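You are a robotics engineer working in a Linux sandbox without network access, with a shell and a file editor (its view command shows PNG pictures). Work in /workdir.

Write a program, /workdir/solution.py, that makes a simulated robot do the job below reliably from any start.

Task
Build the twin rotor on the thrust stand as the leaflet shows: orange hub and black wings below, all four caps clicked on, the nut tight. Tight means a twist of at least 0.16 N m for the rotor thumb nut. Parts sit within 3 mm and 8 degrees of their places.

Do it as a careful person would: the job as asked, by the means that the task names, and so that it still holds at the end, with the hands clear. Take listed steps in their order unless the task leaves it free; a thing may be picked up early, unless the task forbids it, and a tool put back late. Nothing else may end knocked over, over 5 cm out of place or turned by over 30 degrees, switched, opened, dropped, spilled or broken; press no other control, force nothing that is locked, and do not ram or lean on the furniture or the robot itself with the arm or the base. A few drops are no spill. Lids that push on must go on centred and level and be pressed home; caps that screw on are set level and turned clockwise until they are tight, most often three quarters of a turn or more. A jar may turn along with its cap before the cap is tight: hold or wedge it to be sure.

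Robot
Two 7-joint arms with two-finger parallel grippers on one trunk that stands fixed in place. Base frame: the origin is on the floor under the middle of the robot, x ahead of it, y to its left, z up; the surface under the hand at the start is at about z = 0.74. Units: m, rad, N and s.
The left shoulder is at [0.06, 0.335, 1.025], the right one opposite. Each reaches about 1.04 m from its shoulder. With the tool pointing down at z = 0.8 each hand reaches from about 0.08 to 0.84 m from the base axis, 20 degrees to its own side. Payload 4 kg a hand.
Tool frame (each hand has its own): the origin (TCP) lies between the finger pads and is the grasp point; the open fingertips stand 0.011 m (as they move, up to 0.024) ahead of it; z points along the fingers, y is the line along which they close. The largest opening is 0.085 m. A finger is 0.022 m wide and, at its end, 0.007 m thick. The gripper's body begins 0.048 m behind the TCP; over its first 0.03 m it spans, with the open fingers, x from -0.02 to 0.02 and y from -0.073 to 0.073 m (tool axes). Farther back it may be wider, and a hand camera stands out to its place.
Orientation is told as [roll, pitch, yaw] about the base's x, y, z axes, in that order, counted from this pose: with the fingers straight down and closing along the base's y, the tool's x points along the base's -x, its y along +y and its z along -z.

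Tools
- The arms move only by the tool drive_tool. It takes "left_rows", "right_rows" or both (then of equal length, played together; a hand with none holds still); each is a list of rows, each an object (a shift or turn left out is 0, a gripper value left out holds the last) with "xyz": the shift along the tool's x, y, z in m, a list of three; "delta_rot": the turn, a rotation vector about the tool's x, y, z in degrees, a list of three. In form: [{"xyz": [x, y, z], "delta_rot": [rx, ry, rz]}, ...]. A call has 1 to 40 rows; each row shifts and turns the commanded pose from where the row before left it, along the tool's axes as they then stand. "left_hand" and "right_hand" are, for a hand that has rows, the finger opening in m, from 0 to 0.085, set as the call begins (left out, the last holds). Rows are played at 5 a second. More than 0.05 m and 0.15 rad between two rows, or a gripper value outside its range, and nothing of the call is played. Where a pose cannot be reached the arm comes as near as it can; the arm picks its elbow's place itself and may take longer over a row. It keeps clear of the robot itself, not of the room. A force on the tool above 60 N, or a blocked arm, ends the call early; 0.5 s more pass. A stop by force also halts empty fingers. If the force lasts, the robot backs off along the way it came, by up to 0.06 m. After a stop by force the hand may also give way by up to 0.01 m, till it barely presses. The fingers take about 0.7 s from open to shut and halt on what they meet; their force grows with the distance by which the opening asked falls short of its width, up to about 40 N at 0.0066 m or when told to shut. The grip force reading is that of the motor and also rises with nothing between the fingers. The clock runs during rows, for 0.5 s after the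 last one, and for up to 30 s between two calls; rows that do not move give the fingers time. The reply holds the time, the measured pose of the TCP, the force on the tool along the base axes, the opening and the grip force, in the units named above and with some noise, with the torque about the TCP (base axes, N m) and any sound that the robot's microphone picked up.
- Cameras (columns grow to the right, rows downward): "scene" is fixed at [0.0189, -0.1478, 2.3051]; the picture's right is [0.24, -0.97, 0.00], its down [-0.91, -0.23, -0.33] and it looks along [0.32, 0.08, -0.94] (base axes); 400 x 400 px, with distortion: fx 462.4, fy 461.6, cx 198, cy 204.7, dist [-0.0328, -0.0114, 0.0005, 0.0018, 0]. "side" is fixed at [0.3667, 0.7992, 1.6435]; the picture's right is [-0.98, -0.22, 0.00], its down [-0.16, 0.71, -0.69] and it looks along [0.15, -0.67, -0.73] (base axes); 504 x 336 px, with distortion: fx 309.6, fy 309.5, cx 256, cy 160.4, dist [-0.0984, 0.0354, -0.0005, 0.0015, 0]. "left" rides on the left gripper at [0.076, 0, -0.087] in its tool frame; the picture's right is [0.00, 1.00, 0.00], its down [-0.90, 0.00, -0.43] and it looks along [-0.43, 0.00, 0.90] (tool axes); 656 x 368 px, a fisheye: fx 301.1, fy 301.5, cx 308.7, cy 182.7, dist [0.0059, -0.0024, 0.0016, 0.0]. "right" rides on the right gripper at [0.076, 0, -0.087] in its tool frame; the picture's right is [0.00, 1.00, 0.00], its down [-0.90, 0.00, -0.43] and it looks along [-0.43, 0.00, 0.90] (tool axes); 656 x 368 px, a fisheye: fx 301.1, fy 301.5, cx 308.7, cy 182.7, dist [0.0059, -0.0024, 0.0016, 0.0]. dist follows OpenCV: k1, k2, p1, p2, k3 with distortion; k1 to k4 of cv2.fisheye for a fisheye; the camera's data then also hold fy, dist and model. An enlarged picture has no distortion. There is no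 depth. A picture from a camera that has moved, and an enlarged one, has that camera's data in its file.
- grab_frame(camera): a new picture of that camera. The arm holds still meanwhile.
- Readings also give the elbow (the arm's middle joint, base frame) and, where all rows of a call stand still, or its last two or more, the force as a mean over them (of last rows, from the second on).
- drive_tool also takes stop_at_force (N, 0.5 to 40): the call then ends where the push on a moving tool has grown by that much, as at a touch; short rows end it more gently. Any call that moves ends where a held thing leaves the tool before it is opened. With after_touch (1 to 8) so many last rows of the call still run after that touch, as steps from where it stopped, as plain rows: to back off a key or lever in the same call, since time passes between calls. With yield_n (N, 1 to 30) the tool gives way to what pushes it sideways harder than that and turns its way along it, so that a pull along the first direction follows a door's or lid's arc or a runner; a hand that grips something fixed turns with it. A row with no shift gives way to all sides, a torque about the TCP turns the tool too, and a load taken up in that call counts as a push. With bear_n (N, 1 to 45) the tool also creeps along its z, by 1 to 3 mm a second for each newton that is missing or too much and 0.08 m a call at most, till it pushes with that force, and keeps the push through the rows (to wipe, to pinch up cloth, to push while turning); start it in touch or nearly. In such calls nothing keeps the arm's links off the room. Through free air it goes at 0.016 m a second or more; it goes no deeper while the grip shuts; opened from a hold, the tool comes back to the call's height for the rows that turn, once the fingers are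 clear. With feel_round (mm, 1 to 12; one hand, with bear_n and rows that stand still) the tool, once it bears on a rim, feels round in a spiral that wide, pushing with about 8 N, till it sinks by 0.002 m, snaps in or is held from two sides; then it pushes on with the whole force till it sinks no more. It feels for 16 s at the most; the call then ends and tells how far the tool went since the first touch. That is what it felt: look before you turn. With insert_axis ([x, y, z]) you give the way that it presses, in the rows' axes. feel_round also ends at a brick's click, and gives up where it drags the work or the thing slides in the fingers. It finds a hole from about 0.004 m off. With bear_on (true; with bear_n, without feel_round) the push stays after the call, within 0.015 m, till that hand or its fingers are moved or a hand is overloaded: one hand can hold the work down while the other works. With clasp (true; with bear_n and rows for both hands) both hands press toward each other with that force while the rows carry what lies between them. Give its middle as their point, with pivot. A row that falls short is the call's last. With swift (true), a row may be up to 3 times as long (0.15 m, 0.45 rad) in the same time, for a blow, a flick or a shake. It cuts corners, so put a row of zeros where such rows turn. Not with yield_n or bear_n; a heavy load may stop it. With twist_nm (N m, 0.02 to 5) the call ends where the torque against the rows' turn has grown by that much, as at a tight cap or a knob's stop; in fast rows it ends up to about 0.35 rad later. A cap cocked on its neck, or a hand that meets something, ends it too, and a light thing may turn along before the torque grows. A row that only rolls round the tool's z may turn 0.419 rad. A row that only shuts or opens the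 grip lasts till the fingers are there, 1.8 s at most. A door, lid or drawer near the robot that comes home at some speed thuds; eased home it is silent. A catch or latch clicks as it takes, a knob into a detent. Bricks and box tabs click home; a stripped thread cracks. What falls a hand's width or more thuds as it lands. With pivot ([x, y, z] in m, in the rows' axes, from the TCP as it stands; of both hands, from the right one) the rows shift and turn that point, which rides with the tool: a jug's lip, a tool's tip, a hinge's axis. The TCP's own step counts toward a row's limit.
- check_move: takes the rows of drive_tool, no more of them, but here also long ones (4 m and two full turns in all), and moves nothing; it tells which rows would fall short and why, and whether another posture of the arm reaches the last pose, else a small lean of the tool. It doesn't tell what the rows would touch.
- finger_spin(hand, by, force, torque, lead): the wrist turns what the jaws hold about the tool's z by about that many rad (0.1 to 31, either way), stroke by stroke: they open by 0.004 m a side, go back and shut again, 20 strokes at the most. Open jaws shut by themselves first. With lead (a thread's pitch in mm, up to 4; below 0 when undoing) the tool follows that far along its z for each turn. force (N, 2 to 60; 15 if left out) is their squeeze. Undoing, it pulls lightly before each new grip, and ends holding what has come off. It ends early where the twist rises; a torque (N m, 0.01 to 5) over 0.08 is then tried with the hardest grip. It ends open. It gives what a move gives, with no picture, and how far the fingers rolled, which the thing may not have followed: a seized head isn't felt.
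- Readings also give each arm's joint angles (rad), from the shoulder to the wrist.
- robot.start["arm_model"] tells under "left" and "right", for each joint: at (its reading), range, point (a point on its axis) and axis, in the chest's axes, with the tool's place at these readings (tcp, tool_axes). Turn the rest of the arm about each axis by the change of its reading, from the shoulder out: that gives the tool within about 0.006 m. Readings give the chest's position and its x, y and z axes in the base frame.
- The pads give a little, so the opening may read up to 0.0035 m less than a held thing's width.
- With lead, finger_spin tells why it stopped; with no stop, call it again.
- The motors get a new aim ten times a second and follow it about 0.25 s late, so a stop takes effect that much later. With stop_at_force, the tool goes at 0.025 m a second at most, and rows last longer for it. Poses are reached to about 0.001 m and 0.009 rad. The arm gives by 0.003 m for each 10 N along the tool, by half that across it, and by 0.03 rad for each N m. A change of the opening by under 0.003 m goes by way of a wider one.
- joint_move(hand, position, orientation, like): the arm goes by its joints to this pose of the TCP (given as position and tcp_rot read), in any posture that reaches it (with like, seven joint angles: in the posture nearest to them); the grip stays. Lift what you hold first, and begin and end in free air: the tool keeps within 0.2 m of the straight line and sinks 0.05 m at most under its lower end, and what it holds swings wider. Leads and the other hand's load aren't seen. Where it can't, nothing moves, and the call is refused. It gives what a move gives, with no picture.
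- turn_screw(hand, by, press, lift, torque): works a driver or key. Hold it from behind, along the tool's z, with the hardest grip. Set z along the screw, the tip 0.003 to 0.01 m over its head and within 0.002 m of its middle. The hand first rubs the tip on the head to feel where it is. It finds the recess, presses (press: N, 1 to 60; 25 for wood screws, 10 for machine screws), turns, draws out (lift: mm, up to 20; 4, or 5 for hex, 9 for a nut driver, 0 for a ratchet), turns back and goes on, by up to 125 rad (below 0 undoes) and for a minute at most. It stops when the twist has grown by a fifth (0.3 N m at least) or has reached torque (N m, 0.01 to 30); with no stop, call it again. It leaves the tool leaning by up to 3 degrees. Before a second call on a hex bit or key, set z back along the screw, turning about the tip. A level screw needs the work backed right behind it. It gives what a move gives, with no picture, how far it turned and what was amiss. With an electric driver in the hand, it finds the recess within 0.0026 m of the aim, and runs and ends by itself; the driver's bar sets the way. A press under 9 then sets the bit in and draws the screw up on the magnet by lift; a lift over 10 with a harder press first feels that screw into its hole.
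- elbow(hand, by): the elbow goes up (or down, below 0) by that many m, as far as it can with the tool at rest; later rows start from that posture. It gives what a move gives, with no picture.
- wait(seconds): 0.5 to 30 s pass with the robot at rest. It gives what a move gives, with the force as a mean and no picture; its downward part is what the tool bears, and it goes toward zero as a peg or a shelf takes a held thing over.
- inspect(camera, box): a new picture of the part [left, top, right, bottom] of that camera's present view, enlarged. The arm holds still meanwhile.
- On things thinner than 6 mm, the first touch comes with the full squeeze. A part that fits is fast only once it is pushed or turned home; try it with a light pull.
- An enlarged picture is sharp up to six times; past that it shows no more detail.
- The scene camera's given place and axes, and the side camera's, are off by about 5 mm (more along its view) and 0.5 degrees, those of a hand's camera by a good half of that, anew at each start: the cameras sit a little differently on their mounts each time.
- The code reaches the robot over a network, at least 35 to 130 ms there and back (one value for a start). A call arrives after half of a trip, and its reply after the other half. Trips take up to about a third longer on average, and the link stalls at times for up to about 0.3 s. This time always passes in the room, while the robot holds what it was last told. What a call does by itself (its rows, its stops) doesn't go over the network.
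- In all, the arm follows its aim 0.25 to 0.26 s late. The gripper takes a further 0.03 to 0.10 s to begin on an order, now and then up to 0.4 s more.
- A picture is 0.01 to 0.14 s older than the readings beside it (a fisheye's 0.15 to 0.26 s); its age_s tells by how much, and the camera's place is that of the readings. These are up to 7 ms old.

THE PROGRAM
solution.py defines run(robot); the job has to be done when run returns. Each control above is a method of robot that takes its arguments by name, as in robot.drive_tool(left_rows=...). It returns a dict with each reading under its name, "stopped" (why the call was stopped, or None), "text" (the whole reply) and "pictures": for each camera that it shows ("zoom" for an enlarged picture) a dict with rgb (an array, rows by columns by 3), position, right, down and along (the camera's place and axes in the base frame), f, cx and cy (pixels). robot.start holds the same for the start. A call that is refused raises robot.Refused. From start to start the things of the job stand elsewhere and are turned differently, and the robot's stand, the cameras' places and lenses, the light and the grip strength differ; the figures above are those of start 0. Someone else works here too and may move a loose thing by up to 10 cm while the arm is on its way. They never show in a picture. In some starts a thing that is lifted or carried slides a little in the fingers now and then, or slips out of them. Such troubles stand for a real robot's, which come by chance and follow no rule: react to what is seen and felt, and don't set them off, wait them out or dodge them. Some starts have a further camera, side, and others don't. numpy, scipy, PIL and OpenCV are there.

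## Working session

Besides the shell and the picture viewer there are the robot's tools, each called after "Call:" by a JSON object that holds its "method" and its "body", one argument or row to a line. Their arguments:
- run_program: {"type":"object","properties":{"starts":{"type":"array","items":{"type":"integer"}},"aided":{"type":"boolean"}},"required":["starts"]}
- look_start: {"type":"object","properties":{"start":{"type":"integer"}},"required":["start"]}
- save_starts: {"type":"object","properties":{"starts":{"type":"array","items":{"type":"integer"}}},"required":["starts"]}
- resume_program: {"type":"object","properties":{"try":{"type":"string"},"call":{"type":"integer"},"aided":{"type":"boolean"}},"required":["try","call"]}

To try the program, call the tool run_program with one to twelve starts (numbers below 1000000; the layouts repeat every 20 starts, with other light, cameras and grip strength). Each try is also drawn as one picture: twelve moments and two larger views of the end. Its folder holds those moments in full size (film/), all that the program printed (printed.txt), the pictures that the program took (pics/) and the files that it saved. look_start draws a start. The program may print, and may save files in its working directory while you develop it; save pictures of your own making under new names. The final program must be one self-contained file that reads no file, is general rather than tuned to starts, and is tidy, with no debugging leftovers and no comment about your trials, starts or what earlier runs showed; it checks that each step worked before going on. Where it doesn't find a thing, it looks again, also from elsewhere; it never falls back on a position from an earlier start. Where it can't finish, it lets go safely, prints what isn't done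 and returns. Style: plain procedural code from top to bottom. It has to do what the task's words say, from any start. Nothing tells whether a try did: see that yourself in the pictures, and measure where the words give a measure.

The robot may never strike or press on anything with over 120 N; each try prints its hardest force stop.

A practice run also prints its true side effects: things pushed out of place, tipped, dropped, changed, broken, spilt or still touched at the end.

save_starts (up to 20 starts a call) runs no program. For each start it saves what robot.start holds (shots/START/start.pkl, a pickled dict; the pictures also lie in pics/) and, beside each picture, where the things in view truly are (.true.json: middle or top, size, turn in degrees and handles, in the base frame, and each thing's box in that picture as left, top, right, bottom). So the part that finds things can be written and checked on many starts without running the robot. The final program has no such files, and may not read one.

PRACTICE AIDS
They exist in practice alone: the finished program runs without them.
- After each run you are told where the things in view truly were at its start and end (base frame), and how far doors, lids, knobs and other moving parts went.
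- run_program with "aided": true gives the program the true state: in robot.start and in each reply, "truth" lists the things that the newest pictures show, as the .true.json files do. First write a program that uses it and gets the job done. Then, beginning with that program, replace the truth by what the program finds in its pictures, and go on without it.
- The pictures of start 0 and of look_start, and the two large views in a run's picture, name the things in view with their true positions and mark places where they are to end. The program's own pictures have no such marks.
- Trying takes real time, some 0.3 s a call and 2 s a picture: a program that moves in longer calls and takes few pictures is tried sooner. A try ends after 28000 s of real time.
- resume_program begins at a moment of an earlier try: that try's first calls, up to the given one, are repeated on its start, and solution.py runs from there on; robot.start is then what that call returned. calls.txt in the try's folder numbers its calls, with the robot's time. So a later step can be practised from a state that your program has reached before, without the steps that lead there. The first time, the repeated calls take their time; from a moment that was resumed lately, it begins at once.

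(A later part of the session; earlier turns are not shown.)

```bash
cd /workdir && cat src/a_head.py src/c_arms.py src/f_reach.py
```

```text
"""Builds the twin rotor on the thrust stand, in the order of the leaflet.

The hand cameras survey the table and are calibrated on the stand's four screws. Each part is
then located by fitting its edges, gripped, measured again in the fingers, lowered onto the
shaft or its pin under force control, and checked in a picture before the next one is taken.

A pose is [x, y, z, roll, pitch, yaw]; a frame is a 4 x 4 matrix. A part's own frame has its
origin at the bottom of its bore. Units are m, rad and N.
"""
import cv2
import numpy as np
from scipy import ndimage
from scipy.optimize import least_squares
from scipy.spatial import Delaunay, KDTree
from scipy.spatial.transform import Rotation

MM = 0.001
DEG = np.pi / 180
HANDS = ("left", "right")
SIDE = {"left": 1, "right": -1}
TABLE = 0.74

world = {}
arms = {hand: {} for hand in HANDS}


# ---------------------------------------------------------------- frames

def wrap(angle, period=2 * np.pi):
    return (angle + period / 2) % period - period / 2


def unit(vectors):
    return vectors / (np.linalg.norm(vectors, axis=-1, keepdims=True) + 1e-12)


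def frame(x=0.0, y=0.0, z=0.0, roll=0.0, pitch=0.0, yaw=0.0):
    """The frame of a pose; arrays give a stack of frames."""
    values = np.stack(np.broadcast_arrays(x, y, z, roll, pitch, yaw), -1).astype(float)
    result = np.zeros(values.shape[:-1] + (4, 4))
    turns = Rotation.from_euler("xyz", values[..., 3:].reshape(-1, 3)).as_matrix()
    result[..., :3, :3] = turns.reshape(values.shape[:-1] + (3, 3))
    result[..., :3, 3] = values[..., :3]
    result[..., 3, 3] = 1
    return result


def inverse(place):
    return np.linalg.inv(place)


def carried(place, points):
    """Points given in a frame, expressed in that frame's parent."""
    return points @ np.swapaxes(place[..., :3, :3], -1, -2) + place[..., None, :3, 3]


def heading(place):
    return np.arctan2(place[..., 1, 0], place[..., 0, 0])


def lean(place):
    return np.arccos(np.clip(place[..., 2, 2], -1, 1))


def gap(first, second):
    """Horizontal distance between the origins of two frames."""
    return np.linalg.norm(first[..., :2, 3] - second[..., :2, 3], axis=-1)


FINGERS_DOWN = np.diag([-1.0, 1.0, -1.0, 1.0])


def tool_frame(pose):
    return frame(*np.moveaxis(np.asarray(pose, float), -1, 0)) @ FINGERS_DOWN


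def tool_pose(place, yaw_near=0.0):
    """The pose of a tool frame, with the yaw wound to lie nearest to yaw_near."""
    turned = place @ FINGERS_DOWN
    angles = (np.arctan2(turned[..., 2, 1], turned[..., 2, 2]),
              -np.arcsin(np.clip(turned[..., 2, 0], -1, 1)),
              yaw_near + wrap(heading(turned) - yaw_near))
    return np.concatenate([place[..., :3, 3], np.stack(angles, -1)], -1)


def shifted(pose, dx=0.0, dy=0.0, dz=0.0):
    result = np.array(pose, float)
    result[..., 0] += dx
    result[..., 1] += dy
    result[..., 2] += dz
    return result


# ---------------------------------------------------------------- moving and looking

MOUNT = frame(0.0764, 0, -0.087, 0, -25.49 * DEG, 0) @ frame(yaw=90 * DEG)
# The covariance of the tool's place and turn about the commanded ones.
SCATTER = np.diag(np.repeat([0.6 * MM, 0.2 * DEG], 3) ** 2)


class Setback(Exception):
    """Something went otherwise than planned: the hand has to draw back and look again."""


def note(reply):
    """Keeps the readings of a reply, and whether a cap was heard to pop off its pin."""
    world["popped"] = world.get("popped") or "pop" in reply.get("text", "")
    for hand, arm in arms.items():
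        arm.update(tool=tool_frame(np.r_[reply[hand + "_position"], reply[hand + "_tcp_rot"]]),
                   width=reply[hand + "_width"], force=np.array(reply[hand + "_ft_force"]),
                   joints=np.array(reply[hand + "_joint angles"]))
    return reply


def restart_aim(hand, yaw_near):
    """After a move that no rows account for, only the reading tells the commanded pose."""
    arms[hand].update(aim=tool_pose(arms[hand]["tool"], yaw_near), spread=2 * SCATTER)


def correct_aim(hand, start):
    """Weighs the reading after a move from start into the aim, as a Kalman filter does."""
    arm, lever = arms[hand], np.eye(6)
    aim, tool = tool_frame(arm["aim"]), arm["tool"]
    lever[:3, 3:] = np.cross(np.eye(3), aim[:3, 3] - start[:3]).T
    spread = lever @ arm["spread"] @ lever.T + 0.03 * SCATTER
    unrest = min(4.0, 0.7 + (np.linalg.norm(aim[:3, 3] - start[:3]) / 0.15) ** 2)
    gain = spread @ np.linalg.inv(spread + SCATTER * (unrest + arm["force"] @ arm["force"] / 8))
    turn = Rotation.from_matrix(tool[:3, :3] @ aim[:3, :3].T).as_rotvec()
    change = gain @ np.r_[tool[:3, 3] - aim[:3, 3], turn]
    innovation(hand, np.r_[tool[:3, 3] - aim[:3, 3], turn], spread)  # dev
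    aim[:3, 3] += change[:3]
    aim[:3, :3] = Rotation.from_rotvec(change[3:]).as_matrix() @ aim[:3, :3]
    arm.update(aim=tool_pose(aim, arm["aim"][5]), spread=spread - gain @ spread)


def between(poses, step=0.047, turn=0.14):
    """Poses in small steps along straight pieces, from the first of the given ones to the last."""
    result = [poses[0]]
    for start, end in zip(poses, poses[1:]):
        change = end - start
        count = int(max(np.linalg.norm(change[:3]) / step, np.linalg.norm(change[3:]) / turn)) + 1
        result += [start + change * (k + 1) / count for k in range(count)]
    return np.array(result)


def apart(poses, tool):
    """How far poses are from a tool frame; a turn counts as it moves a point 0.14 m away."""
    return np.linalg.norm((tool_frame(poses) - tool) * [0.1, 0.1, 0.1, 1], axis=(-1, -2))


def rows_along(start, poses):
    """Rows from a pose through others, rounded as the robot rounds them, and where they end."""
    rows, aim = [], tool_frame(start)
    for tool in tool_frame(poses):
        move = inverse(aim) @ tool
        shift = move[:3, 3].round(4)
        turn = Rotation.from_matrix(move[:3, :3]).as_rotvec(degrees=True).round(2)
        rows.append({"xyz": shift.tolist(), "delta_rot": turn.tolist()})
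        move[:3, 3], move[:3, :3] = shift, Rotation.from_rotvec(turn, degrees=True).as_matrix()
        aim = aim @ move
    return rows, tool_pose(aim, poses[-1][5])


def drive(robot, hand, goals, rest=0, opening=None, step=0.047, **options):
    """Moves the tool through the goals and then holds it still for some rows.

    Rows count from the commanded pose, which is kept as the arm's aim.
    """
    arm = arms[hand]
    poses = between([arm["aim"], *goals], step)
    poses = np.vstack([poses, np.tile(poses[-1], (rest, 1))])
    if opening is not None:
        options[hand + "_hand"] = float(np.clip(opening, 0, 0.085))
    for first in range(0, len(poses) - 1, 40):
        piece = poses[first:first + 41]
        rows, end = rows_along(arm["aim"], piece[1:])
        reply = note(robot.drive_tool(**{hand + "_rows": rows}, **options))
        arm["aim"] = end
        if reply["stopped"] or "out of reach" in reply["text"]:
            restart_aim(hand, piece[apart(piece, arm["tool"]).argmin(), 5])
            return reply
    correct_aim(hand, poses[0])
    return reply


def travel(robot, hand, goals, **options):
    """A move that has to arrive."""
    reply = drive(robot, hand, goals, **options)
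    if reply["stopped"]:
        raise Setback(reply["stopped"].split(";")[0])
    if apart(goals[-1], arms[hand]["tool"]) > 0.015:
        raise Setback("the arm fell short")


def snap(robot, hand, point, radius):
    """An enlarged picture of a ball about a point, from where the hand rests."""
    lens = arms[hand]["lens"]
    rows, columns = lens["rgb"].shape[:2]
    local = carried(inverse(arms[hand]["tool"] @ MOUNT), np.array([point]))[0]
    distance = np.linalg.norm(local)
    spot = (lens["cx"], lens["cy"]) + lens["f"] * np.arccos(local[2] / distance) * unit(local[:2])
    half = np.clip(lens["f"] * np.arctan(radius / distance), 30, 210) * np.ones(2)
    half[1] = min(half[1], rows / 2 - 1)
    spot = np.clip(spot, half, (columns, rows) - half)
    box = [int(value) for value in (*(spot - half), *(spot + half))]
    zoom = robot.inspect(camera=hand, box=box)["pictures"]["zoom"]
    picture = {"hand": hand, "image": zoom["rgb"], "f": zoom["f"],
               "centre": np.array([zoom["cx"], zoom["cy"]]),
               "axes": np.array([zoom["right"], zoom["down"], zoom["along"]]).T,
               "reading": arms[hand]["tool"], "width": arms[hand]["width"],
               "tones": np.sqrt(zoom["rgb"].astype(np.float32) / 255)}
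    return placed_picture(picture, arms[hand]["calibration"])


def placed_picture(picture, calibration):
    """A picture with the frames of its camera and its tool.

    The calibration holds the camera's offset on its mount (six values) and the turn of the
    axes that come with the pictures (three values).
    """
    tool = picture["reading"].copy()
    turned = Rotation.from_rotvec(calibration[6:]).as_matrix() @ picture["axes"]
    tool[:3, :3] = turned @ MOUNT[:3, :3].T
    return dict(picture, tool=tool, frame=tool @ MOUNT @ frame(*calibration[:6]),
                screens=[(finger_solids(picture["width"]) + HAND_SOLIDS[:1], tool)])


# ---------------------------------------------------------------- reach and room

WRIST, STRETCH = 0.3096, 0.70
PARK = {hand: np.array([0.42, 0.55 * SIDE[hand], 1.08, 0, 0, 2.6 * SIDE[hand]]) for hand in HANDS}


def forward(hand, joints):
    """For a stack of joint angles: the tool's frames, their Jacobians and the elbow's heights."""
    model = arms[hand]["model"]
    place = np.tile(world["chest"], (len(joints), 1, 1))
    turn = np.tile(np.eye(4), (len(joints), 1, 1))
    axes, points = [], []
    for axis, point, angle in zip(unit(np.array(model["axis"])), np.array(model["point"]),
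                                  (joints - model["at"]).T):
        axes.append(place[:, :3, :3] @ axis)
        points.append(place[:, :3, :3] @ point + place[:, :3, 3])
        cross = np.cross(np.eye(3), axis)
        turn[:, :3, :3] = (np.eye(3) + np.multiply.outer(np.sin(angle), cross)
                           + np.multiply.outer(1 - np.cos(angle), cross @ cross))
        turn[:, :3, 3] = point - turn[:, :3, :3] @ point
        place = place @ turn
    tool = np.eye(4)
    tool[:3] = np.transpose([*model["tool_axes"], model["tcp"]])
    tools, axes, points = place @ tool, np.stack(axes, 1), np.stack(points, 1)
    jacobians = np.concatenate([np.cross(axes, tools[:, None, :3, 3] - points), axes], -1)
    return tools, np.swapaxes(jacobians, 1, 2), points[:, 3, 2]


def follow(hand, joints, goals):
    """The least joint motion that brings the tool to nearby goals, and what then remains."""
    for _ in range(2):
        tools, jacobians, elbows = forward(hand, joints)
        turns = np.cross(tools[:, :3, :3], goals[:, :3, :3], axis=1).sum(2) / 2
        misses = np.c_[goals[:, :3, 3] - tools[:, :3, 3], turns]
        flipped = np.swapaxes(jacobians, 1, 2)
        step = flipped @ np.linalg.solve(jacobians @ flipped + 2e-5 * np.eye(6), misses[..., None])
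        joints = joints + np.clip(step[..., 0], -0.5, 0.5)
    return joints, np.linalg.norm(misses[:, :3], axis=1), elbows


def along_paths(paths, count):
    """Each of a stack of paths (lists of poses) with every piece cut into count steps."""
    shares = (np.arange(count)[:, None] + 1) / count
    poses = paths[:, :-1, None] + shares * np.diff(paths, axis=1)[:, :, None]
    return poses.reshape(len(paths), -1, 6)


def strain(hand, paths):
    """How hard each path is on the arm, coming from its parking place; infinite if out of reach."""
    poses = along_paths(np.concatenate([np.tile(PARK[hand], (len(paths), 1, 1)), paths], 1), 6)
    lowest, highest = np.transpose(arms[hand]["model"]["range"])
    lowest[3] += 0.12
    joints = np.tile(arms[hand]["home"], (len(paths), 1))
    worst = np.zeros(len(paths))
    for goals in np.swapaxes(tool_frame(poses), 0, 1):
        joints, misses, elbows = follow(hand, joints, goals)
        margin = np.minimum(joints - lowest, highest - joints)
        cost = 3 * np.exp(-np.maximum(margin, 0) / 0.15).sum(1) + 10 * np.maximum(1.15 - elbows, 0)
        cost += 0.25 * np.exp(-joints[:, 3])
        worst = np.maximum(worst, np.where((margin.min(1) < 0) | (misses > 0.02), np.inf, cost))
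    return worst


def wrist_offset(hand, poses):
    """From the shoulder to the wrist."""
    shoulder = world["chest"] @ np.r_[arms[hand]["model"]["point"][1], 1]
    return (tool_frame(poses) @ [0, 0, -WRIST, 1] - shoulder)[..., :3]


def wound(hand, tools):
    """The poses of tool frames, with the yaw in the range through which that wrist can turn."""
    offset = wrist_offset(hand, tool_pose(tools))
    return tool_pose(tools, np.arctan2(offset[..., 1], offset[..., 0]) + SIDE[hand] * np.pi)


def ready(hand, poses):
    """The upright poses in front of the robot in which a hand turns to face its next poses."""
    result = np.zeros_like(poses) + [0.48, 0.25 * SIDE[hand], 1.07, 0, 0, 0]
    result[..., 5] = SIDE[hand] * np.clip(SIDE[hand] * poses[..., 5], 0.25, 5.65)
    return result


def backed(poses, distance):
    """Poses drawn back along the fingers."""
    result = np.array(poses, float)
    result[..., :3] -= distance * tool_frame(poses)[..., :3, 2]
    return result


def aloft(hand, poses):
    """Poses raised to the height for travel, and drawn in as far as the arm's length requires."""
    result = np.array(poses, float)
    result[..., 2] = np.maximum(result[..., 2], TABLE + SHAFT_TIP + 0.07)
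    offset = wrist_offset(hand, result)
    span = np.linalg.norm(offset[..., :2], axis=-1, keepdims=True)
    most = np.sqrt(STRETCH ** 2 - offset[..., 2:] ** 2)
    result[..., :2] += unit(offset[..., :2]) * (np.clip(span, 0.25, most) - span)
    return result


def skin(solids, spacing):
    """Points all over the surfaces of solids."""
    def steps(start, end):
        return np.linspace(start, end, int((end - start) / spacing) + 2)

    points = []
    for kind, size in solids:
        if kind == "block":
            cloud = np.stack(np.meshgrid(*map(steps, *size)), -1).reshape(-1, 3)
            points.append(cloud[((cloud == size[0]) | (cloud == size[1])).any(1)])
        else:
            angles, heights = np.meshgrid(steps(0, 2 * np.pi * size[2]) / size[2], steps(*size[3:]))
            points.append(np.c_[size[0] + size[2] * np.cos(angles).ravel(),
                                size[1] + size[2] * np.sin(angles).ravel(), heights.ravel()])
    return np.vstack(points)


def distance_to(solids, points):
    """The distance from each point to the nearest solid; below zero inside one."""
    points, distances = np.ascontiguousarray(points.T), []
    for kind, size in solids:
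        if kind == "block":
            over = np.maximum(size[0, :, None] - points, points - size[1, :, None])
        else:
            over = np.stack([np.hypot(points[0] - size[0], points[1] - size[1]) - size[2],
                             np.maximum(size[3] - points[2], points[2] - size[4])])
        distances.append(np.sqrt((np.maximum(over, 0) ** 2).sum(0)) + np.minimum(over.max(0), 0))
    return np.min(distances, axis=0)


def crowding(places, points, things, margin=0.0):
    """How close points that ride along paths of frames come to things; infinite at a touch.

    Blades on the rotor get a wider berth, since a touch on one can lever its cap off.
    """
    cloud = (places[..., :3, :].reshape(-1, 4).astype(np.float32)
             @ np.vstack([points.T, np.ones(len(points))]).astype(np.float32))
    cloud = cloud.reshape(-1, 3, len(points))
    lowest, highest = cloud.min(2), cloud.max(2)
    room = np.full((len(things) + 1, len(cloud)), 0.03)
    room[-1] = lowest[:, 2] - TABLE + 0.004
    for thing, nearest in zip(things, room):
        model = SHAPES[thing["kind"]]
        corners = carried(thing["place"], model["corners"]).astype(np.float32)
        low, high = corners.min(0) - 0.014, corners.max(0) + 0.014
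        near = np.flatnonzero(((lowest < high) & (highest > low)).all(1))
        close = cloud[near]
        rows, columns = np.nonzero(((close > low[:, None]) & (close < high[:, None])).all(1))
        if len(rows):
            local = carried(inverse(thing["place"]), close[rows, :, columns])
            distances = distance_to(model["bulk"], local)
            if "wing" in thing["kind"] and thing.get("mounted"):
                distances -= np.interp(local[:, 0], (0.045, 0.095), (0, 0.005))
            np.minimum.at(nearest, near[rows], distances)
    free = room.reshape(len(room), len(places), -1).min(2) - margin
    return np.where(free > 0.0004, np.exp(-np.abs(free) / 0.003), np.inf).sum(0)


def hand_crowding(tools, opening, things, slack=0.0):
    """The crowding of a hand, whose fingertips may come closer to things than the rest of it."""
    fingers = finger_solids(opening)
    tips, links = fingers[0:2] + fingers[4:6], fingers[2:4] + fingers[6:8]
    return (crowding(tools, skin(tips, 0.006), things, -slack)
            + crowding(tools, skin(links + HAND_SOLIDS, 0.013), things, 0.004 - slack))


def in_reach(robot, hand, path):
    """Whether the robot itself says that a hand can follow a path from where it is."""
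    start = arms[hand]["aim"]
    rows, _ = rows_along(start, between([start, *path], 0.2, 0.5)[1:])
    return "fall short" not in robot.check_move(**{hand + "_rows": rows})["text"]


def keep_way(hand, path):
    """Keeps a path as the way back, in short steps from its viewpoint on."""
    arms[hand]["way"] = np.vstack([between(path[:3]), between(path[2:], 0.012)[1:]])


def set_out(robot, hand, path, count, first=0, **options):
    """Follows the first poses of a path, and comes to rest."""
    keep_way(hand, path)
    travel(robot, hand, path[first:count], rest=3, **options)


def withdraw(robot, hand):
    """Takes a hand back the way it came."""
    way = arms[hand]["way"]
    passed = way[:apart(way, arms[hand]["tool"]).argmin()] if len(way) else way
    if len(passed) and (stopped := drive(robot, hand, passed[::-1])["stopped"]):
        raise Setback(stopped.split(";")[0])
    arms[hand]["way"] = []


def change_view(robot, hand, pose):
    """Goes from one viewpoint to another, and turns the open hand where it has room to."""
    start = arms[hand]["aim"]
    drive(robot, hand, [aloft(hand, start), ready(hand, start), ready(hand, pose),
                        aloft(hand, pose), pose], rest=3, opening=0.085)


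def park(robot, hand):
    """Takes a hand out of the way, and its arm back into its usual posture."""
    arm = arms[hand]
    withdraw(robot, hand)
    if arm["aim"][2] < TABLE + SHAFT_TIP + 0.06:
        drive(robot, hand, [aloft(hand, arm["aim"])])
    drive(robot, hand, [PARK[hand]])
    if np.abs(arm["joints"] - arm["home"]).max() > 0.45 or apart(PARK[hand], arm["tool"]) > 0.01:
        note(robot.joint_move(hand=hand, position=PARK[hand][:3].tolist(),
                              orientation=PARK[hand][3:].tolist(), like=arm["home"].tolist()))
        restart_aim(hand, PARK[hand][5])


def wake(robot):
    """Takes in what the start tells about the robot."""
    note(robot.start)
    world.update(chest=frame(*robot.start["chest position"]), things=[], doubts=[])
    world["chest"][:3, :3] = np.transpose(robot.start["chest axes"])
    for hand, arm in arms.items():
        arm.update(model=robot.start["arm_model"][hand], lens=robot.start["pictures"][hand],
                   calibration=np.zeros(9), way=[], load=None)
        restart_aim(hand, 0.0)
        home = np.array([[-0.55, 0.27, 0.0, 1.44, 0.0, 1.44, 1.09]])
        arm["home"] = follow(hand, home, tool_frame([PARK[hand]]))[0][0]
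```

```bash
cd /workdir && cat src/h_plan.py src/i_stock.py
```

```text
# ---------------------------------------------------------------- choosing hand and grip

WIDTH = {"motor": 44 * MM, "spacer": 22 * MM, "cap": 16 * MM, "nut": 32 * MM, "panel": 24 * MM,
         "orange hub": 22 * MM, "blue hub": 22 * MM, "black wing": 16 * MM, "white wing": 16 * MM}
# How far above a part's foot the fingertips end.
GRIP_HEIGHT = {"motor": 3 * MM, "spacer": 3 * MM, "cap": 2.5 * MM, "nut": 2.5 * MM,
               "panel": 5 * MM, "orange hub": 15 * MM, "blue hub": 15 * MM}
# Grips on a wing's root: cost, the hand's lean toward the tip and to the side (degrees), and the
# place of the pads' lowest corner (mm). Only the first group clears the walls of a hub.
HUB_GRIPS = [(0, 15, 0, 24, 4.4), (0.1, 25, 0, 22, 3.7), (0.4, 38, 0, 21, 2.6),
             (0.6, 0, 0, 14, 6.5), (0.9, -25, 0, 20, 3), (1.5, -15, 0, -6, 6.5)]
TABLE_GRIPS = [(0, 0, 0, 30, 3), (0.8, 0, 0, 4, 3), (0.8, 0, 8, 30, 4.6), (0.8, 0, -8, 30, 4.6),
               (1.2, 0, 0, 0.5, 3), (1.6, 0, 15, 30, 6.5), (1.6, 0, -15, 30, 6.5),
               (2.0, 0, 0, -2.5, 3)]


def width_of(part):
    """How far apart the fingers are on a part; a hub on its side is held by its two pins."""
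    return 66 * MM if "hub" in part["kind"] and tip_of(part) else WIDTH[part["kind"]]


def grip_frame(width, yaw, tilt, corner, height, camera):
    """The tool's frame in a part's frame, with the pads' lowest corner at (corner, height).

    The hand leans toward the x axis, turned by yaw; its camera is on the "low" or "high" side.
    """
    tip = frame(yaw=yaw) @ frame(corner, 0, height, 0, tilt) @ frame(-11 * MM)
    turn = frame(yaw=np.pi * (camera == "low")) @ FINGERS_DOWN
    return tip @ turn @ frame(z=-tip_reach(width))


def upright_grips(kind, camera, mounting):
    options, width = [], WIDTH[kind]
    if "wing" in kind:
        for cost, outward, roll, corner, height in HUB_GRIPS + TABLE_GRIPS * (not mounting):
            yaw, tips = np.pi * (outward < 0), frame(z=height * MM)
            hold = grip_frame(width, yaw, abs(outward) * DEG, np.cos(yaw) * corner * MM,
                              height * MM, camera)
            options.append((cost, tips @ frame(roll=roll * DEG) @ inverse(tips) @ hold, hold))
        return options
    tilts = [0] if mounting and kind == "nut" else [0, 15, 25, 38, 50]
    for tilt in np.array(tilts[camera == "high":]) * DEG:
        corner = max(4, 11 - 12 * np.sin(tilt)) * MM
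        for yaw in np.array([0, 25, -25, 40, -40] if "hub" in kind else [0]) * DEG:
            hold = grip_frame(width, yaw, tilt, corner, GRIP_HEIGHT[kind], camera)
            options.append((1.5 * tilt ** 2 + 0.5 * abs(yaw), hold, hold))
    return options


def tipped_grips(part, camera):
    """Grips that keep the pads off the face on which a part will lie after a quarter turn back."""
    kind, options = part["kind"], []
    lying = resting(kind, tip_of(part))
    face = carried(lying, SHAPES[kind]["corners"])[:, 0].min()
    for tilt in np.array([0, 55] if "wing" in kind else [0, 30, 38, 45]) * DEG:
        corner = max(5 * MM, face + (15.5 if "hub" in kind else -1) * MM + 22 * MM * np.cos(tilt))
        height = 1.2 * MM
        if "wing" in kind:
            corner, height = lying[0, 3] - (16 if tilt else 8) * MM, 3 * MM
        hold = inverse(lying) @ grip_frame(width_of(part), 0, tilt, corner, height, camera)
        options.append((0.5 * tilt, hold, hold))
    return options


def grips(part, mounting):
    """The ways to hold a part: their costs, and the tool's frames in the part's before and after
    the fingers shut. These differ where the pads roll a wing to lie flat against them."""
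    options = []
    for camera in ("low", "high"):
        options += (tipped_grips(part, camera) if tip_of(part)
                    else upright_grips(part["kind"], camera, mounting))
    return tuple(np.array(column) for column in zip(*options))


def likenesses(kind):
    """The turns about a part's bore that leave it looking the same."""
    return frame(yaw=np.arange(0, 2 * np.pi - 0.01, PERIOD[kind] or 15 * DEG))


def paths_through(hand, viewpoints, above, poses):
    """A path has five poses: ready, aloft, a viewpoint, plumb above its end, and the end."""
    return np.stack([ready(hand, poses), aloft(hand, viewpoints), viewpoints, above, poses], 1)


def pick_paths(hand, tools):
    """Paths to parts, with a viewpoint that is drawn back along the fingers."""
    poses = wound(hand, tools)
    above = shifted(poses, dz=0.016)
    return paths_through(hand, backed(above, 0.05), above, poses)


def place_paths(hand, tools, goal):
    """Paths to seats; over a pin the viewpoint is to one side, so that the hub shows."""
    poses = wound(hand, tools)
    above = shifted(poses, dz=goal["rim"] + 0.008)
    across = tools[:, :2, 1]
    outward = (across * (poses[:, :2] - world["stand"][:2, 3])).sum(1, keepdims=True) > -0.005
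    aside = np.where(outward, 1, -1) * across * 0.025 * ("hub" in goal["base"])
    return paths_through(hand, shifted(above, *aside.T), above, shifted(poses, dz=0.002))


def path_costs(hand, paths, kind, held, opening, things, part=None, slack=0.0):
    """What it takes to follow each path with open fingers, and all but its end with a part held."""
    tools = tool_frame(along_paths(paths, 4))
    others = [thing for thing in things if thing is not part]
    load = skin(SHAPES[kind]["bulk"], 0.008)
    cost = np.where(np.linalg.norm(wrist_offset(hand, paths[:, -1]), axis=1) < 0.78, 0.0, np.inf)
    for test in (lambda able: 2 * hand_crowding(tools[able, -1:], opening, things, slack),
                 lambda able: strain(hand, paths[able]),
                 lambda able: hand_crowding(tools[able], opening, things, slack),
                 lambda able: crowding(tool_frame(along_paths(paths[able, :-1], 16))
                                       @ held[able, None], load, others, -slack)):
        able = np.isfinite(cost)
        if able.any():
            cost[able] += test(able)
    return cost


def blindness(paths, part, things):
    """The share of a part that the camera would not see from the viewpoint of each path."""
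    points = SHAPES[part["kind"]]["points"]
    points = carried(part["place"], points[::len(points) // 20])
    eyes = np.repeat((tool_frame(paths[:, 2]) @ MOUNT)[:, :3, 3], len(points), 0)
    points = np.tile(points, (len(paths), 1))
    unseen = np.zeros(len(points), bool)
    for thing in things:
        if thing.get("mounted"):
            back = inverse(thing["place"])
            unseen |= hidden(SHAPES[thing["kind"]]["bulk"], carried(back, points),
                             carried(back, eyes), 0)
    return unseen.reshape(len(paths), -1).mean(1)


def plans(parts, goal, things):
    """Ways to bring one of some like parts to a goal, the easiest first.

    Parts near the stand are preferred, since the growing rotor makes them harder to reach.
    """
    if not parts:
        return []
    kind, width, found = goal["kind"], width_of(parts[0]), []
    efforts, grasps, holds = grips(parts[0], goal["base"] != "table")
    turns = likenesses(kind)
    landings = turns @ goal["landing"]
    opened = (turns @ grasps[:, None]).reshape(-1, 4, 4)
    shut = (landings @ holds[:, None]).reshape(-1, 4, 4)
    held = np.repeat(inverse(holds), len(turns), 0)
    for hand in HANDS:
        within = [part for part in parts if SIDE[hand] * part["place"][1, 3] > -0.28]
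        if not within or SIDE[hand] * goal["seat"][1, 3] < -0.28:
            continue
        brings = place_paths(hand, goal["seat"] @ shut, goal)
        placing = path_costs(hand, brings, kind, held, width + 0.008, things)
        useful = np.repeat(np.isfinite(placing).reshape(len(holds), -1).any(1), len(turns))
        for part in within if useful.any() else []:
            fetches = pick_paths(hand, part["place"] @ opened)
            picking = np.full(len(opened), np.inf)
            for opening, extra in ((width + 0.012, 0.0), (width + 0.006, 1.0)):
                if np.isinf(picking).all():
                    picking[useful] = extra + path_costs(hand, fetches[useful], kind, held[useful],
                                                         opening, things, part)
                    spread = opening
            picking += 5 * blindness(fetches, part, things)
            picking += 4 * min(gap(part["place"], world["stand"]), 0.3)
            for grip, effort in enumerate(efforts):
                own = np.arange(len(turns)) + grip * len(turns)
                swing = np.abs(fetches[own, None, -1, 5] - brings[own, -1, 5])
                total = effort + picking[own, None] + placing[own] + 0.1 * swing
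                first, second = np.unravel_index(total.argmin(), total.shape)
                if np.isfinite(total.min()):
                    found.append({"cost": total.min(), "hand": hand, "grip": grip, "part": part,
                                  "goal": goal, "opening": spread, "hold": holds[grip],
                                  "grasp": turns[first] @ grasps[grip],
                                  "picked": turns[first], "fetch": fetches[own[first]],
                                  "placed": landings[second], "bring": brings[own[second]]})
    return sorted(found, key=lambda plan: plan["cost"])


# ---------------------------------------------------------------- the leaflet's steps

def rotor(hub, wing):
    return [(kind, hub, frame(yaw=end) @ frame(PIN_RADIUS, 0, height))
            for kind, height in ((wing, HUB_FLOOR), ("cap", HUB_FLOOR + ROOT_HEIGHT))
            for end in (0, np.pi)]


# Each step: the part, what it goes on, and its seat in the frame of that.
STEPS = [("motor", "stand", frame(z=FLANGE)),
         ("orange hub", "stand", frame(z=60 * MM, yaw=np.pi / 2)),
         *rotor("orange hub", "black wing"),
         ("spacer", "stand", frame(z=94 * MM)),
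         ("motor", "stand", frame(z=114 * MM)),
         ("blue hub", "stand", frame(z=134 * MM)),
         *rotor("blue hub", "white wing"),
         ("panel", "stand", frame(z=168 * MM)),
         ("nut", "stand", frame(z=SHOULDER))]


def named(kind, things):
    return next(thing for thing in things if thing["kind"] == kind)


def loose(kind, things):
    return [thing for thing in things if thing["kind"] == kind and not thing.get("mounted")]


def standing(kind, things):
    return [part for part in loose(kind, things) if not tip_of(part)]


def without(part, things):
    return [thing for thing in things if thing is not part]


def step_goal(index, things):
    """Where the part of a step goes; rim is the height of the shaft's or pin's tip over that."""
    kind, base, local = STEPS[index]
    return {"kind": kind, "base": base, "local": local, "landing": np.eye(4),
            "seat": named(base, things)["place"] @ local,
            "rim": (SHAFT_TIP if base == "stand" else PIN_TOP) - local[2, 3]}


def table_goal(kind, seat, tip):
    return {"kind": kind, "base": "table", "seat": seat, "rim": 0.03, "tip": tip,
            "landing": resting(kind, tip)}


def finished_rotor():
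    things = [{"kind": "stand", "place": world["stand"]}]
    for index, (kind, _, _) in enumerate(STEPS):
        things.append({"kind": kind, "place": step_goal(index, things)["seat"]})
    return things


def free_seats(part, tip):
    """Places on the table that are clear of all things and of the finished rotor, best first."""
    kind = part["kind"]
    taken = np.vstack([carried(thing["place"], skin(SHAPES[thing["kind"]]["bulk"], 0.02))[:, :2]
                       for thing in without(part, world["things"]) + finished_rotor()])
    yaws = np.arange(0, PERIOD[kind] or 0.1, 45 * DEG)
    xs, ys, yaws = (values.ravel() for values in np.meshgrid(
        np.arange(0.25, 0.8, 0.02), np.arange(-0.55, 0.55, 0.02), yaws))
    seats = frame(xs, ys, TABLE, yaw=yaws)
    outlines = carried(seats @ resting(kind, tip), skin(SHAPES[kind]["bulk"], 0.04))[..., :2]
    clearance = KDTree(taken).query(outlines, distance_upper_bound=0.09)[0].min(1).clip(0, 0.09)
    worth = clearance - 0.15 * np.hypot(xs - 0.45, np.abs(ys) - 0.2)
    worth[(clearance < 0.03) | (world["table"].find_simplex(outlines) < 0).any(1)] = -np.inf
    chosen = []
    while np.isfinite(worth.max()) and len(chosen) < 24:
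        best = worth.argmax()
        chosen.append(seats[best])
        worth[(gap(seats, seats[best]) < 0.12) & (yaws == yaws[best])] = -np.inf
    return chosen


def easy(options):
    return bool(options) and options[0]["cost"] < 7


def plans_aside(part, tip=0, suits=lambda moved: True):
    """Ways to put a part down elsewhere, tipped by some degrees, at a place that suits."""
    best = []
    for seat in free_seats(part, tip):
        goal = table_goal(part["kind"], seat, tip)
        options = plans([part], goal, world["things"])
        if options and (not best or options[0]["cost"] < best[0]["cost"] - 0.5):
            best = options if suits(dict(part, place=seat @ goal["landing"])) else best
        if easy(best):
            break
    return best


def plans_nearer(part, goal, later):
    """Ways to put a part where it has an easy way to its goal, among the things by then."""
    return plans_aside(part, 0, lambda moved: easy(plans([moved], goal,
                                                         without(part, later) + [moved])))


def plans_righting(part):
    """Ways to turn a tipped part back by a quarter, or to lay it so that this can be done.

    A wing is turned further, till it stands on its tip with the right side up.
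    """
    tip = tip_of(part)
    back = 45 if "wing" in part["kind"] else tip - 90
    options = plans_aside(part, back)
    if easy(options):
        return options
    return plans_aside(part, tip, lambda moved: easy(plans_aside(moved, back))) or options


def awkward_parts(first):
    """Rehearses the steps from one on; lists the hard parts, their goals and surroundings.

    Each wing counts twice, swung to either side, since a rotor doesn't stay quite in its place.
    """
    things, found = world["things"], []
    for index in range(first, len(STEPS)):
        goal = step_goal(index, things)
        parts = standing(goal["kind"], things)
        options = plans(parts, goal, things)
        part = options[0]["part"] if options else next(iter(parts), None)
        if part and not easy(options):
            found.append((part, goal, things))
        swings = frame(yaw=np.array([-4, 4] if "wing" in goal["kind"] else [0]) * DEG)
        things = without(part, things) + [{"kind": goal["kind"], "place": place, "mounted": True}
                                          for place in goal["seat"] @ swings]
    return found


def next_plans(index):
    """Ways to do a step, or first to right a tipped part, or to set one aside that is hard to
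    reach or that a wing would shut in."""
    things = world["things"]
    goal = step_goal(index, things)
    for part in things:
        if part["kind"] in TIPS and tip_of(part) and (righting := plans_righting(part)):
            return righting
    parts = standing(goal["kind"], things)
    first_wing = "wing" in goal["kind"] and "hub" in STEPS[index - 1][0]
    for part, its_goal, later in awkward_parts(index) if first_wing else []:
        if aside := plans_nearer(part, its_goal, later):
            return aside
    options = plans(parts, goal, things)
    for part in [] if easy(options) else parts:
        if aside := plans_nearer(part, goal, things):
            return aside
    neighbours = [thing for kind in TIPS for thing in standing(kind, things)
                  if any(0 < gap(thing["place"], part["place"]) < 0.16 for part in parts)]
    for neighbour in [] if options else neighbours:
        if plans(parts, goal, without(neighbour, things)) and (aside := plans_aside(neighbour)):
            return aside
    return options


# ---------------------------------------------------------------- taking stock

# Two rounds of viewpoints for the left hand, mirrored for the right: x, y, pitch and yaw (degrees).
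VIEWPOINTS = [[(0.38, 0.40, 0, 90), (0.62, 0.40, 0, 90), (0.62, 0.10, 0, 90), (0.38, 0.10, 0, 90),
               (0.40, 0.25, -40, 25), (0.68, 0.15, 35, 160)],
              [(0.58, 0.50, 0, 180), (0.62, 0.12, 0, 180), (0.63, 0.28, 0, 270),
               (0.38, 0.28, 0, 270), (0.45, 0.02, 0, 270)]]


def survey(robot, viewpoints):
    """Wide pictures of the table, by one hand after the other."""
    pictures = []
    for hand, arm in arms.items():
        for x, y, pitch, yaw in viewpoints:
            pose = np.array([x, y * SIDE[hand], 1.07, 0, pitch * DEG, yaw * DEG * SIDE[hand]])
            drive(robot, hand, [pose], rest=2, opening=0.085)
            pictures.append(snap(robot, hand, (arm["tool"] @ MOUNT @ [0, 0, 1, 1])[:3], 1))
        if "grey" not in arm:
            arm["grey"] = table_grey(pictures[-len(viewpoints):][:4])
        park(robot, hand)
    return pictures


def screens_near(thing):
    return screens_of(other for other in without(thing, world["things"])
                      if other["kind"] != "wall" and gap(other["place"], thing["place"]) < 0.3)


def find_stand(robot, pictures):
    """Finds the stand and calibrates both hand cameras on it; tells whether that worked."""
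    world["things"] = find("stand", pictures, [(0.3, 0.85), (-0.3, 0.3)], 1)
    for hand in HANDS:
        calibrated = bool(world["things"]) and calibrate(robot, hand, world["things"][0]["place"])
        park(robot, hand)
        if not calibrated:
            return False
        log(hand, arms[hand]["calibration"] * 1000, fmt(arms[hand]["stand"]))  # dev
    x, y = np.mean([arm["stand"][:2, 3] for arm in arms.values()], 0)
    stand = world["stand"] = frame(x, y, TABLE, yaw=wrap(heading(arms["left"]["stand"]), np.pi))
    world["things"] = [{"kind": "stand", "place": stand, "mounted": True},
                       {"kind": "wall", "place": stand}]
    return True


def search_area():
    x, y = world["stand"][:2, 3]
    return [(x - 0.3, x + 0.39), (y - 0.65, y + 0.6)]


def steps_done():
    return sum("base" in thing for thing in world["things"])


def still_wanted():
    return [kind for kind, _, _ in STEPS[steps_done():]]


def known_before(part, before):
    """The earlier record of a part that hasn't moved since, or else None."""
    kind = part["kind"]
    for old in loose(kind, before):
        if gap(level_frame(kind, old["place"]), level_frame(kind, part["place"])) < 0.006:
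            turn = wrap(heading(old["place"]) - heading(part["place"]), PERIOD[kind] or DEG)
            return old if abs(turn) < 8 * DEG else None
    return None


def find_things(pictures, before):
    """Finds what lies round the stand; tells whether all parts still to go on are among it."""
    area, wanted = search_area(), still_wanted()
    mounted = [thing for thing in world["things"] if thing.get("mounted")]
    screens = screens_of(mounted, "bulk")
    leaflet = (loose("leaflet", world["things"])
               or find("leaflet", pictures, [(area[0][0] + 0.35, area[0][1]), area[1]], 1, screens))
    screens += screens_of(leaflet)
    things = mounted + loose("wall", world["things"]) + leaflet
    things += find("rest", pictures, area, 2, screens)
    for kind in dict.fromkeys(wanted):
        things += find(kind, pictures, area, wanted.count(kind), screens)
    world["things"] = things
    log("; ".join("%s %.2f %s" % (t["kind"], t["score"], (t["place"][:2, 3] * 1000).round()) for t in things if "score" in t and not t.get("mounted")))  # dev
    corners = [carried(thing["place"], SHAPES[thing["kind"]]["corners"])[:, :2]
               for thing in things if thing["kind"] != "wall" and thing.get("score", 1) > 0.4]
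    world.setdefault("table", Delaunay(np.vstack(corners)))
    sure = [thing["kind"] for thing in things if thing["kind"] in TIPS and not thing.get("mounted")
            and (thing["score"] > 0.4 or known_before(thing, before))]
    return bool(leaflet) and all(sure.count(kind) == wanted.count(kind) for kind in wanted)


def portrait(robot, hand, kind, place, margin=0.012):
    """A picture of a part and its close surroundings."""
    size = np.linalg.norm(np.ptp(SHAPES[kind]["corners"], axis=0))
    return snap(robot, hand, centre_of(kind, place), size / 2 + margin)


def look_from_four_sides(robot, part, first_yaw):
    """Close pictures of a part and what is round it; at a steep slant if it lies far off."""
    kind, others = part["kind"], without(part, world["things"])
    centre = centre_of(kind, part["place"])
    hand = "left" if centre[1] > 0 else "right"
    yaws = np.arange(first_yaw, 360, 20) * DEG
    poses = np.vstack([view_poses(hand, centre, distance, tilt * DEG, yaws) for distance, tilt
                       in ((0.24, 0), (0.24, 20), (0.34, 0), (0.24, -20), (0.3, -40), (0.24, 40))])
    paths = paths_through(hand, poses, poses, poses)[:, :3]
    cost = (strain(hand, paths) + 3 * blindness(paths, part, others) + (poses[:, 2] > TABLE + 0.16)
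            + np.repeat([0, 2], 3 * len(yaws))
            + hand_crowding(tool_frame(along_paths(paths, 4)), 0.085, others))
    pictures = []
    for pose in varied_views(poses, cost, 4):
        change_view(robot, hand, pose)
        pictures.append(portrait(robot, hand, kind, part["place"], 0.03))
    park(robot, hand)
    return pictures


def examine(robot, part):
    """Notes how a roughly known part lies, if it is there; a close call gets a second look."""
    kind, rough, pictures = part["kind"], part["place"], []
    others = world["things"] = without(part, world["things"])
    for first_yaw in (0, 10):
        pictures += look_from_four_sides(robot, part, first_yaw)
        proof, share, place, runner_up = identify(kind, rough, pictures, screens_near(part))
        if proof < 40 or runner_up < 0.94 * proof:
            break
    log("   examined", kind, fmt(rough), "->", fmt(place), "lean %.0f" % (lean(place) / DEG), "%.0f %.2f, next %.0f, %d pictures" % (proof, share, runner_up, len(pictures)))  # dev
    if proof < 40 or share < 0.6 or overlap(kind, place, loose(kind, others)):
        world["doubts"].append((kind, rough))
        return False
    others.append({"kind": kind, "place": unrolled(place) if "wing" in kind else place})
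    return True


def account_for(robot, kind, before, pictures):
    """Examines the parts of a kind that are new in their places, and searches for missing ones."""
    for part in loose(kind, world["things"]):
        if old := known_before(part, before):
            part["place"] = old["place"]
        else:
            examine(robot, part)
    wanted = still_wanted().count(kind)
    if len(loose(kind, world["things"])) < wanted:
        spots = [old["place"] for old in loose(kind, before)]
        spots += strays(kind, pictures, search_area(), world["things"])
        spots = [spot for spot in spots if not doubts_about(kind, spot)
                 and not overlap(kind, spot, loose(kind, world["things"]))]
        for spot in spots[:4]:
            if len(loose(kind, world["things"])) < wanted:
                examine(robot, {"kind": kind, "place": spot})


def hubs_on():
    return [thing for thing in world["things"] if "hub" in thing["kind"] and thing.get("mounted")]


def riders(hub):
    return [thing for thing in world["things"] if thing.get("base") == hub["kind"]]


def apart_from(hub):
    return [thing for thing in without(hub, world["things"]) if thing.get("base") != hub["kind"]]


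def about_shaft(turns):
    return world["stand"] @ frame(yaw=turns) @ inverse(world["stand"])


def turn_hub(hub, place):
    """Notes a new frame of a hub, which takes its wings and caps along."""
    change = place @ inverse(hub["place"])
    for thing in [hub] + riders(hub):
        thing["place"] = change @ thing["place"]


def measure_rotor(hub, pictures):
    """Measures how far a hub has swung round on the shaft, and where its wings then are."""
    handle = (riders(hub) + [hub])[0]
    model = SHAPES[handle["kind"]]
    screens = screens_of(thing for thing in apart_from(hub) if thing.get("mounted"))
    reach, fits = 180 if len(riders(hub)) == 1 else 90, []
    for turn in range(-reach, reach, 30):
        places = about_shaft((turn + np.linspace(-15, 15, 51)) * DEG) @ handle["place"]
        guess = best_places(model, places, pictures, 2 * MM, screens)[0]
        fits.append(fit(model, guess, pictures, [0.5, 0.5, 1, 1, 1, 2], screens,
                        pivot=hub["place"], spans=(3, 2, 1.5, 1)))
    place, share = max(fits, key=lambda result: result[1])
    log("   rotor", hub["kind"], "was %.1f" % (askew(hub) / DEG), "turned by %.1f" % (wrap(heading(place) - heading(handle["place"])) / DEG), np.round([s for _, s in fits], 2))  # dev
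    if share > 0.5:
        turn_hub(hub, hub["place"] @ frame(yaw=heading(place) - heading(handle["place"])))
    for wing in riders(hub)[:2]:
        place, share = fit(model, wing["place"], pictures, [0.5, 1.5, 1, 2, 2, 2],
                           screens_near(wing), spans=(3, 2, 1.5, 1, 1))
        wing["place"] = place if share > 0.5 else wing["place"]
    log("   swings", [round(float(swing(wing) / DEG), 1) for wing in riders(hub)[:2]])  # dev


def take_stock(robot):
    """Finds all things anew, from further viewpoints if the first ones leave some out."""
    before, pictures = world["things"] if "table" in world else [], []
    for viewpoints in VIEWPOINTS:
        pictures += survey(robot, viewpoints)
        if "stand" in world or find_stand(robot, pictures):
            pictures = [placed_picture(shot, arms[shot["hand"]]["calibration"])
                        for shot in pictures]
            world.setdefault("first survey", [dict(shot, tones=None, colours=None)
                                              for shot in pictures])
            for hub in hubs_on():
                measure_rotor(hub, pictures)
            if find_things(pictures, before):
                break
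    if "stand" not in world:
        raise Setback("the stand isn't to be seen")
    before = before or [thing for thing in world["things"] if thing.get("score", 0) > 0.4]
    for kind in dict.fromkeys(still_wanted()):
        account_for(robot, kind, before, pictures)
```

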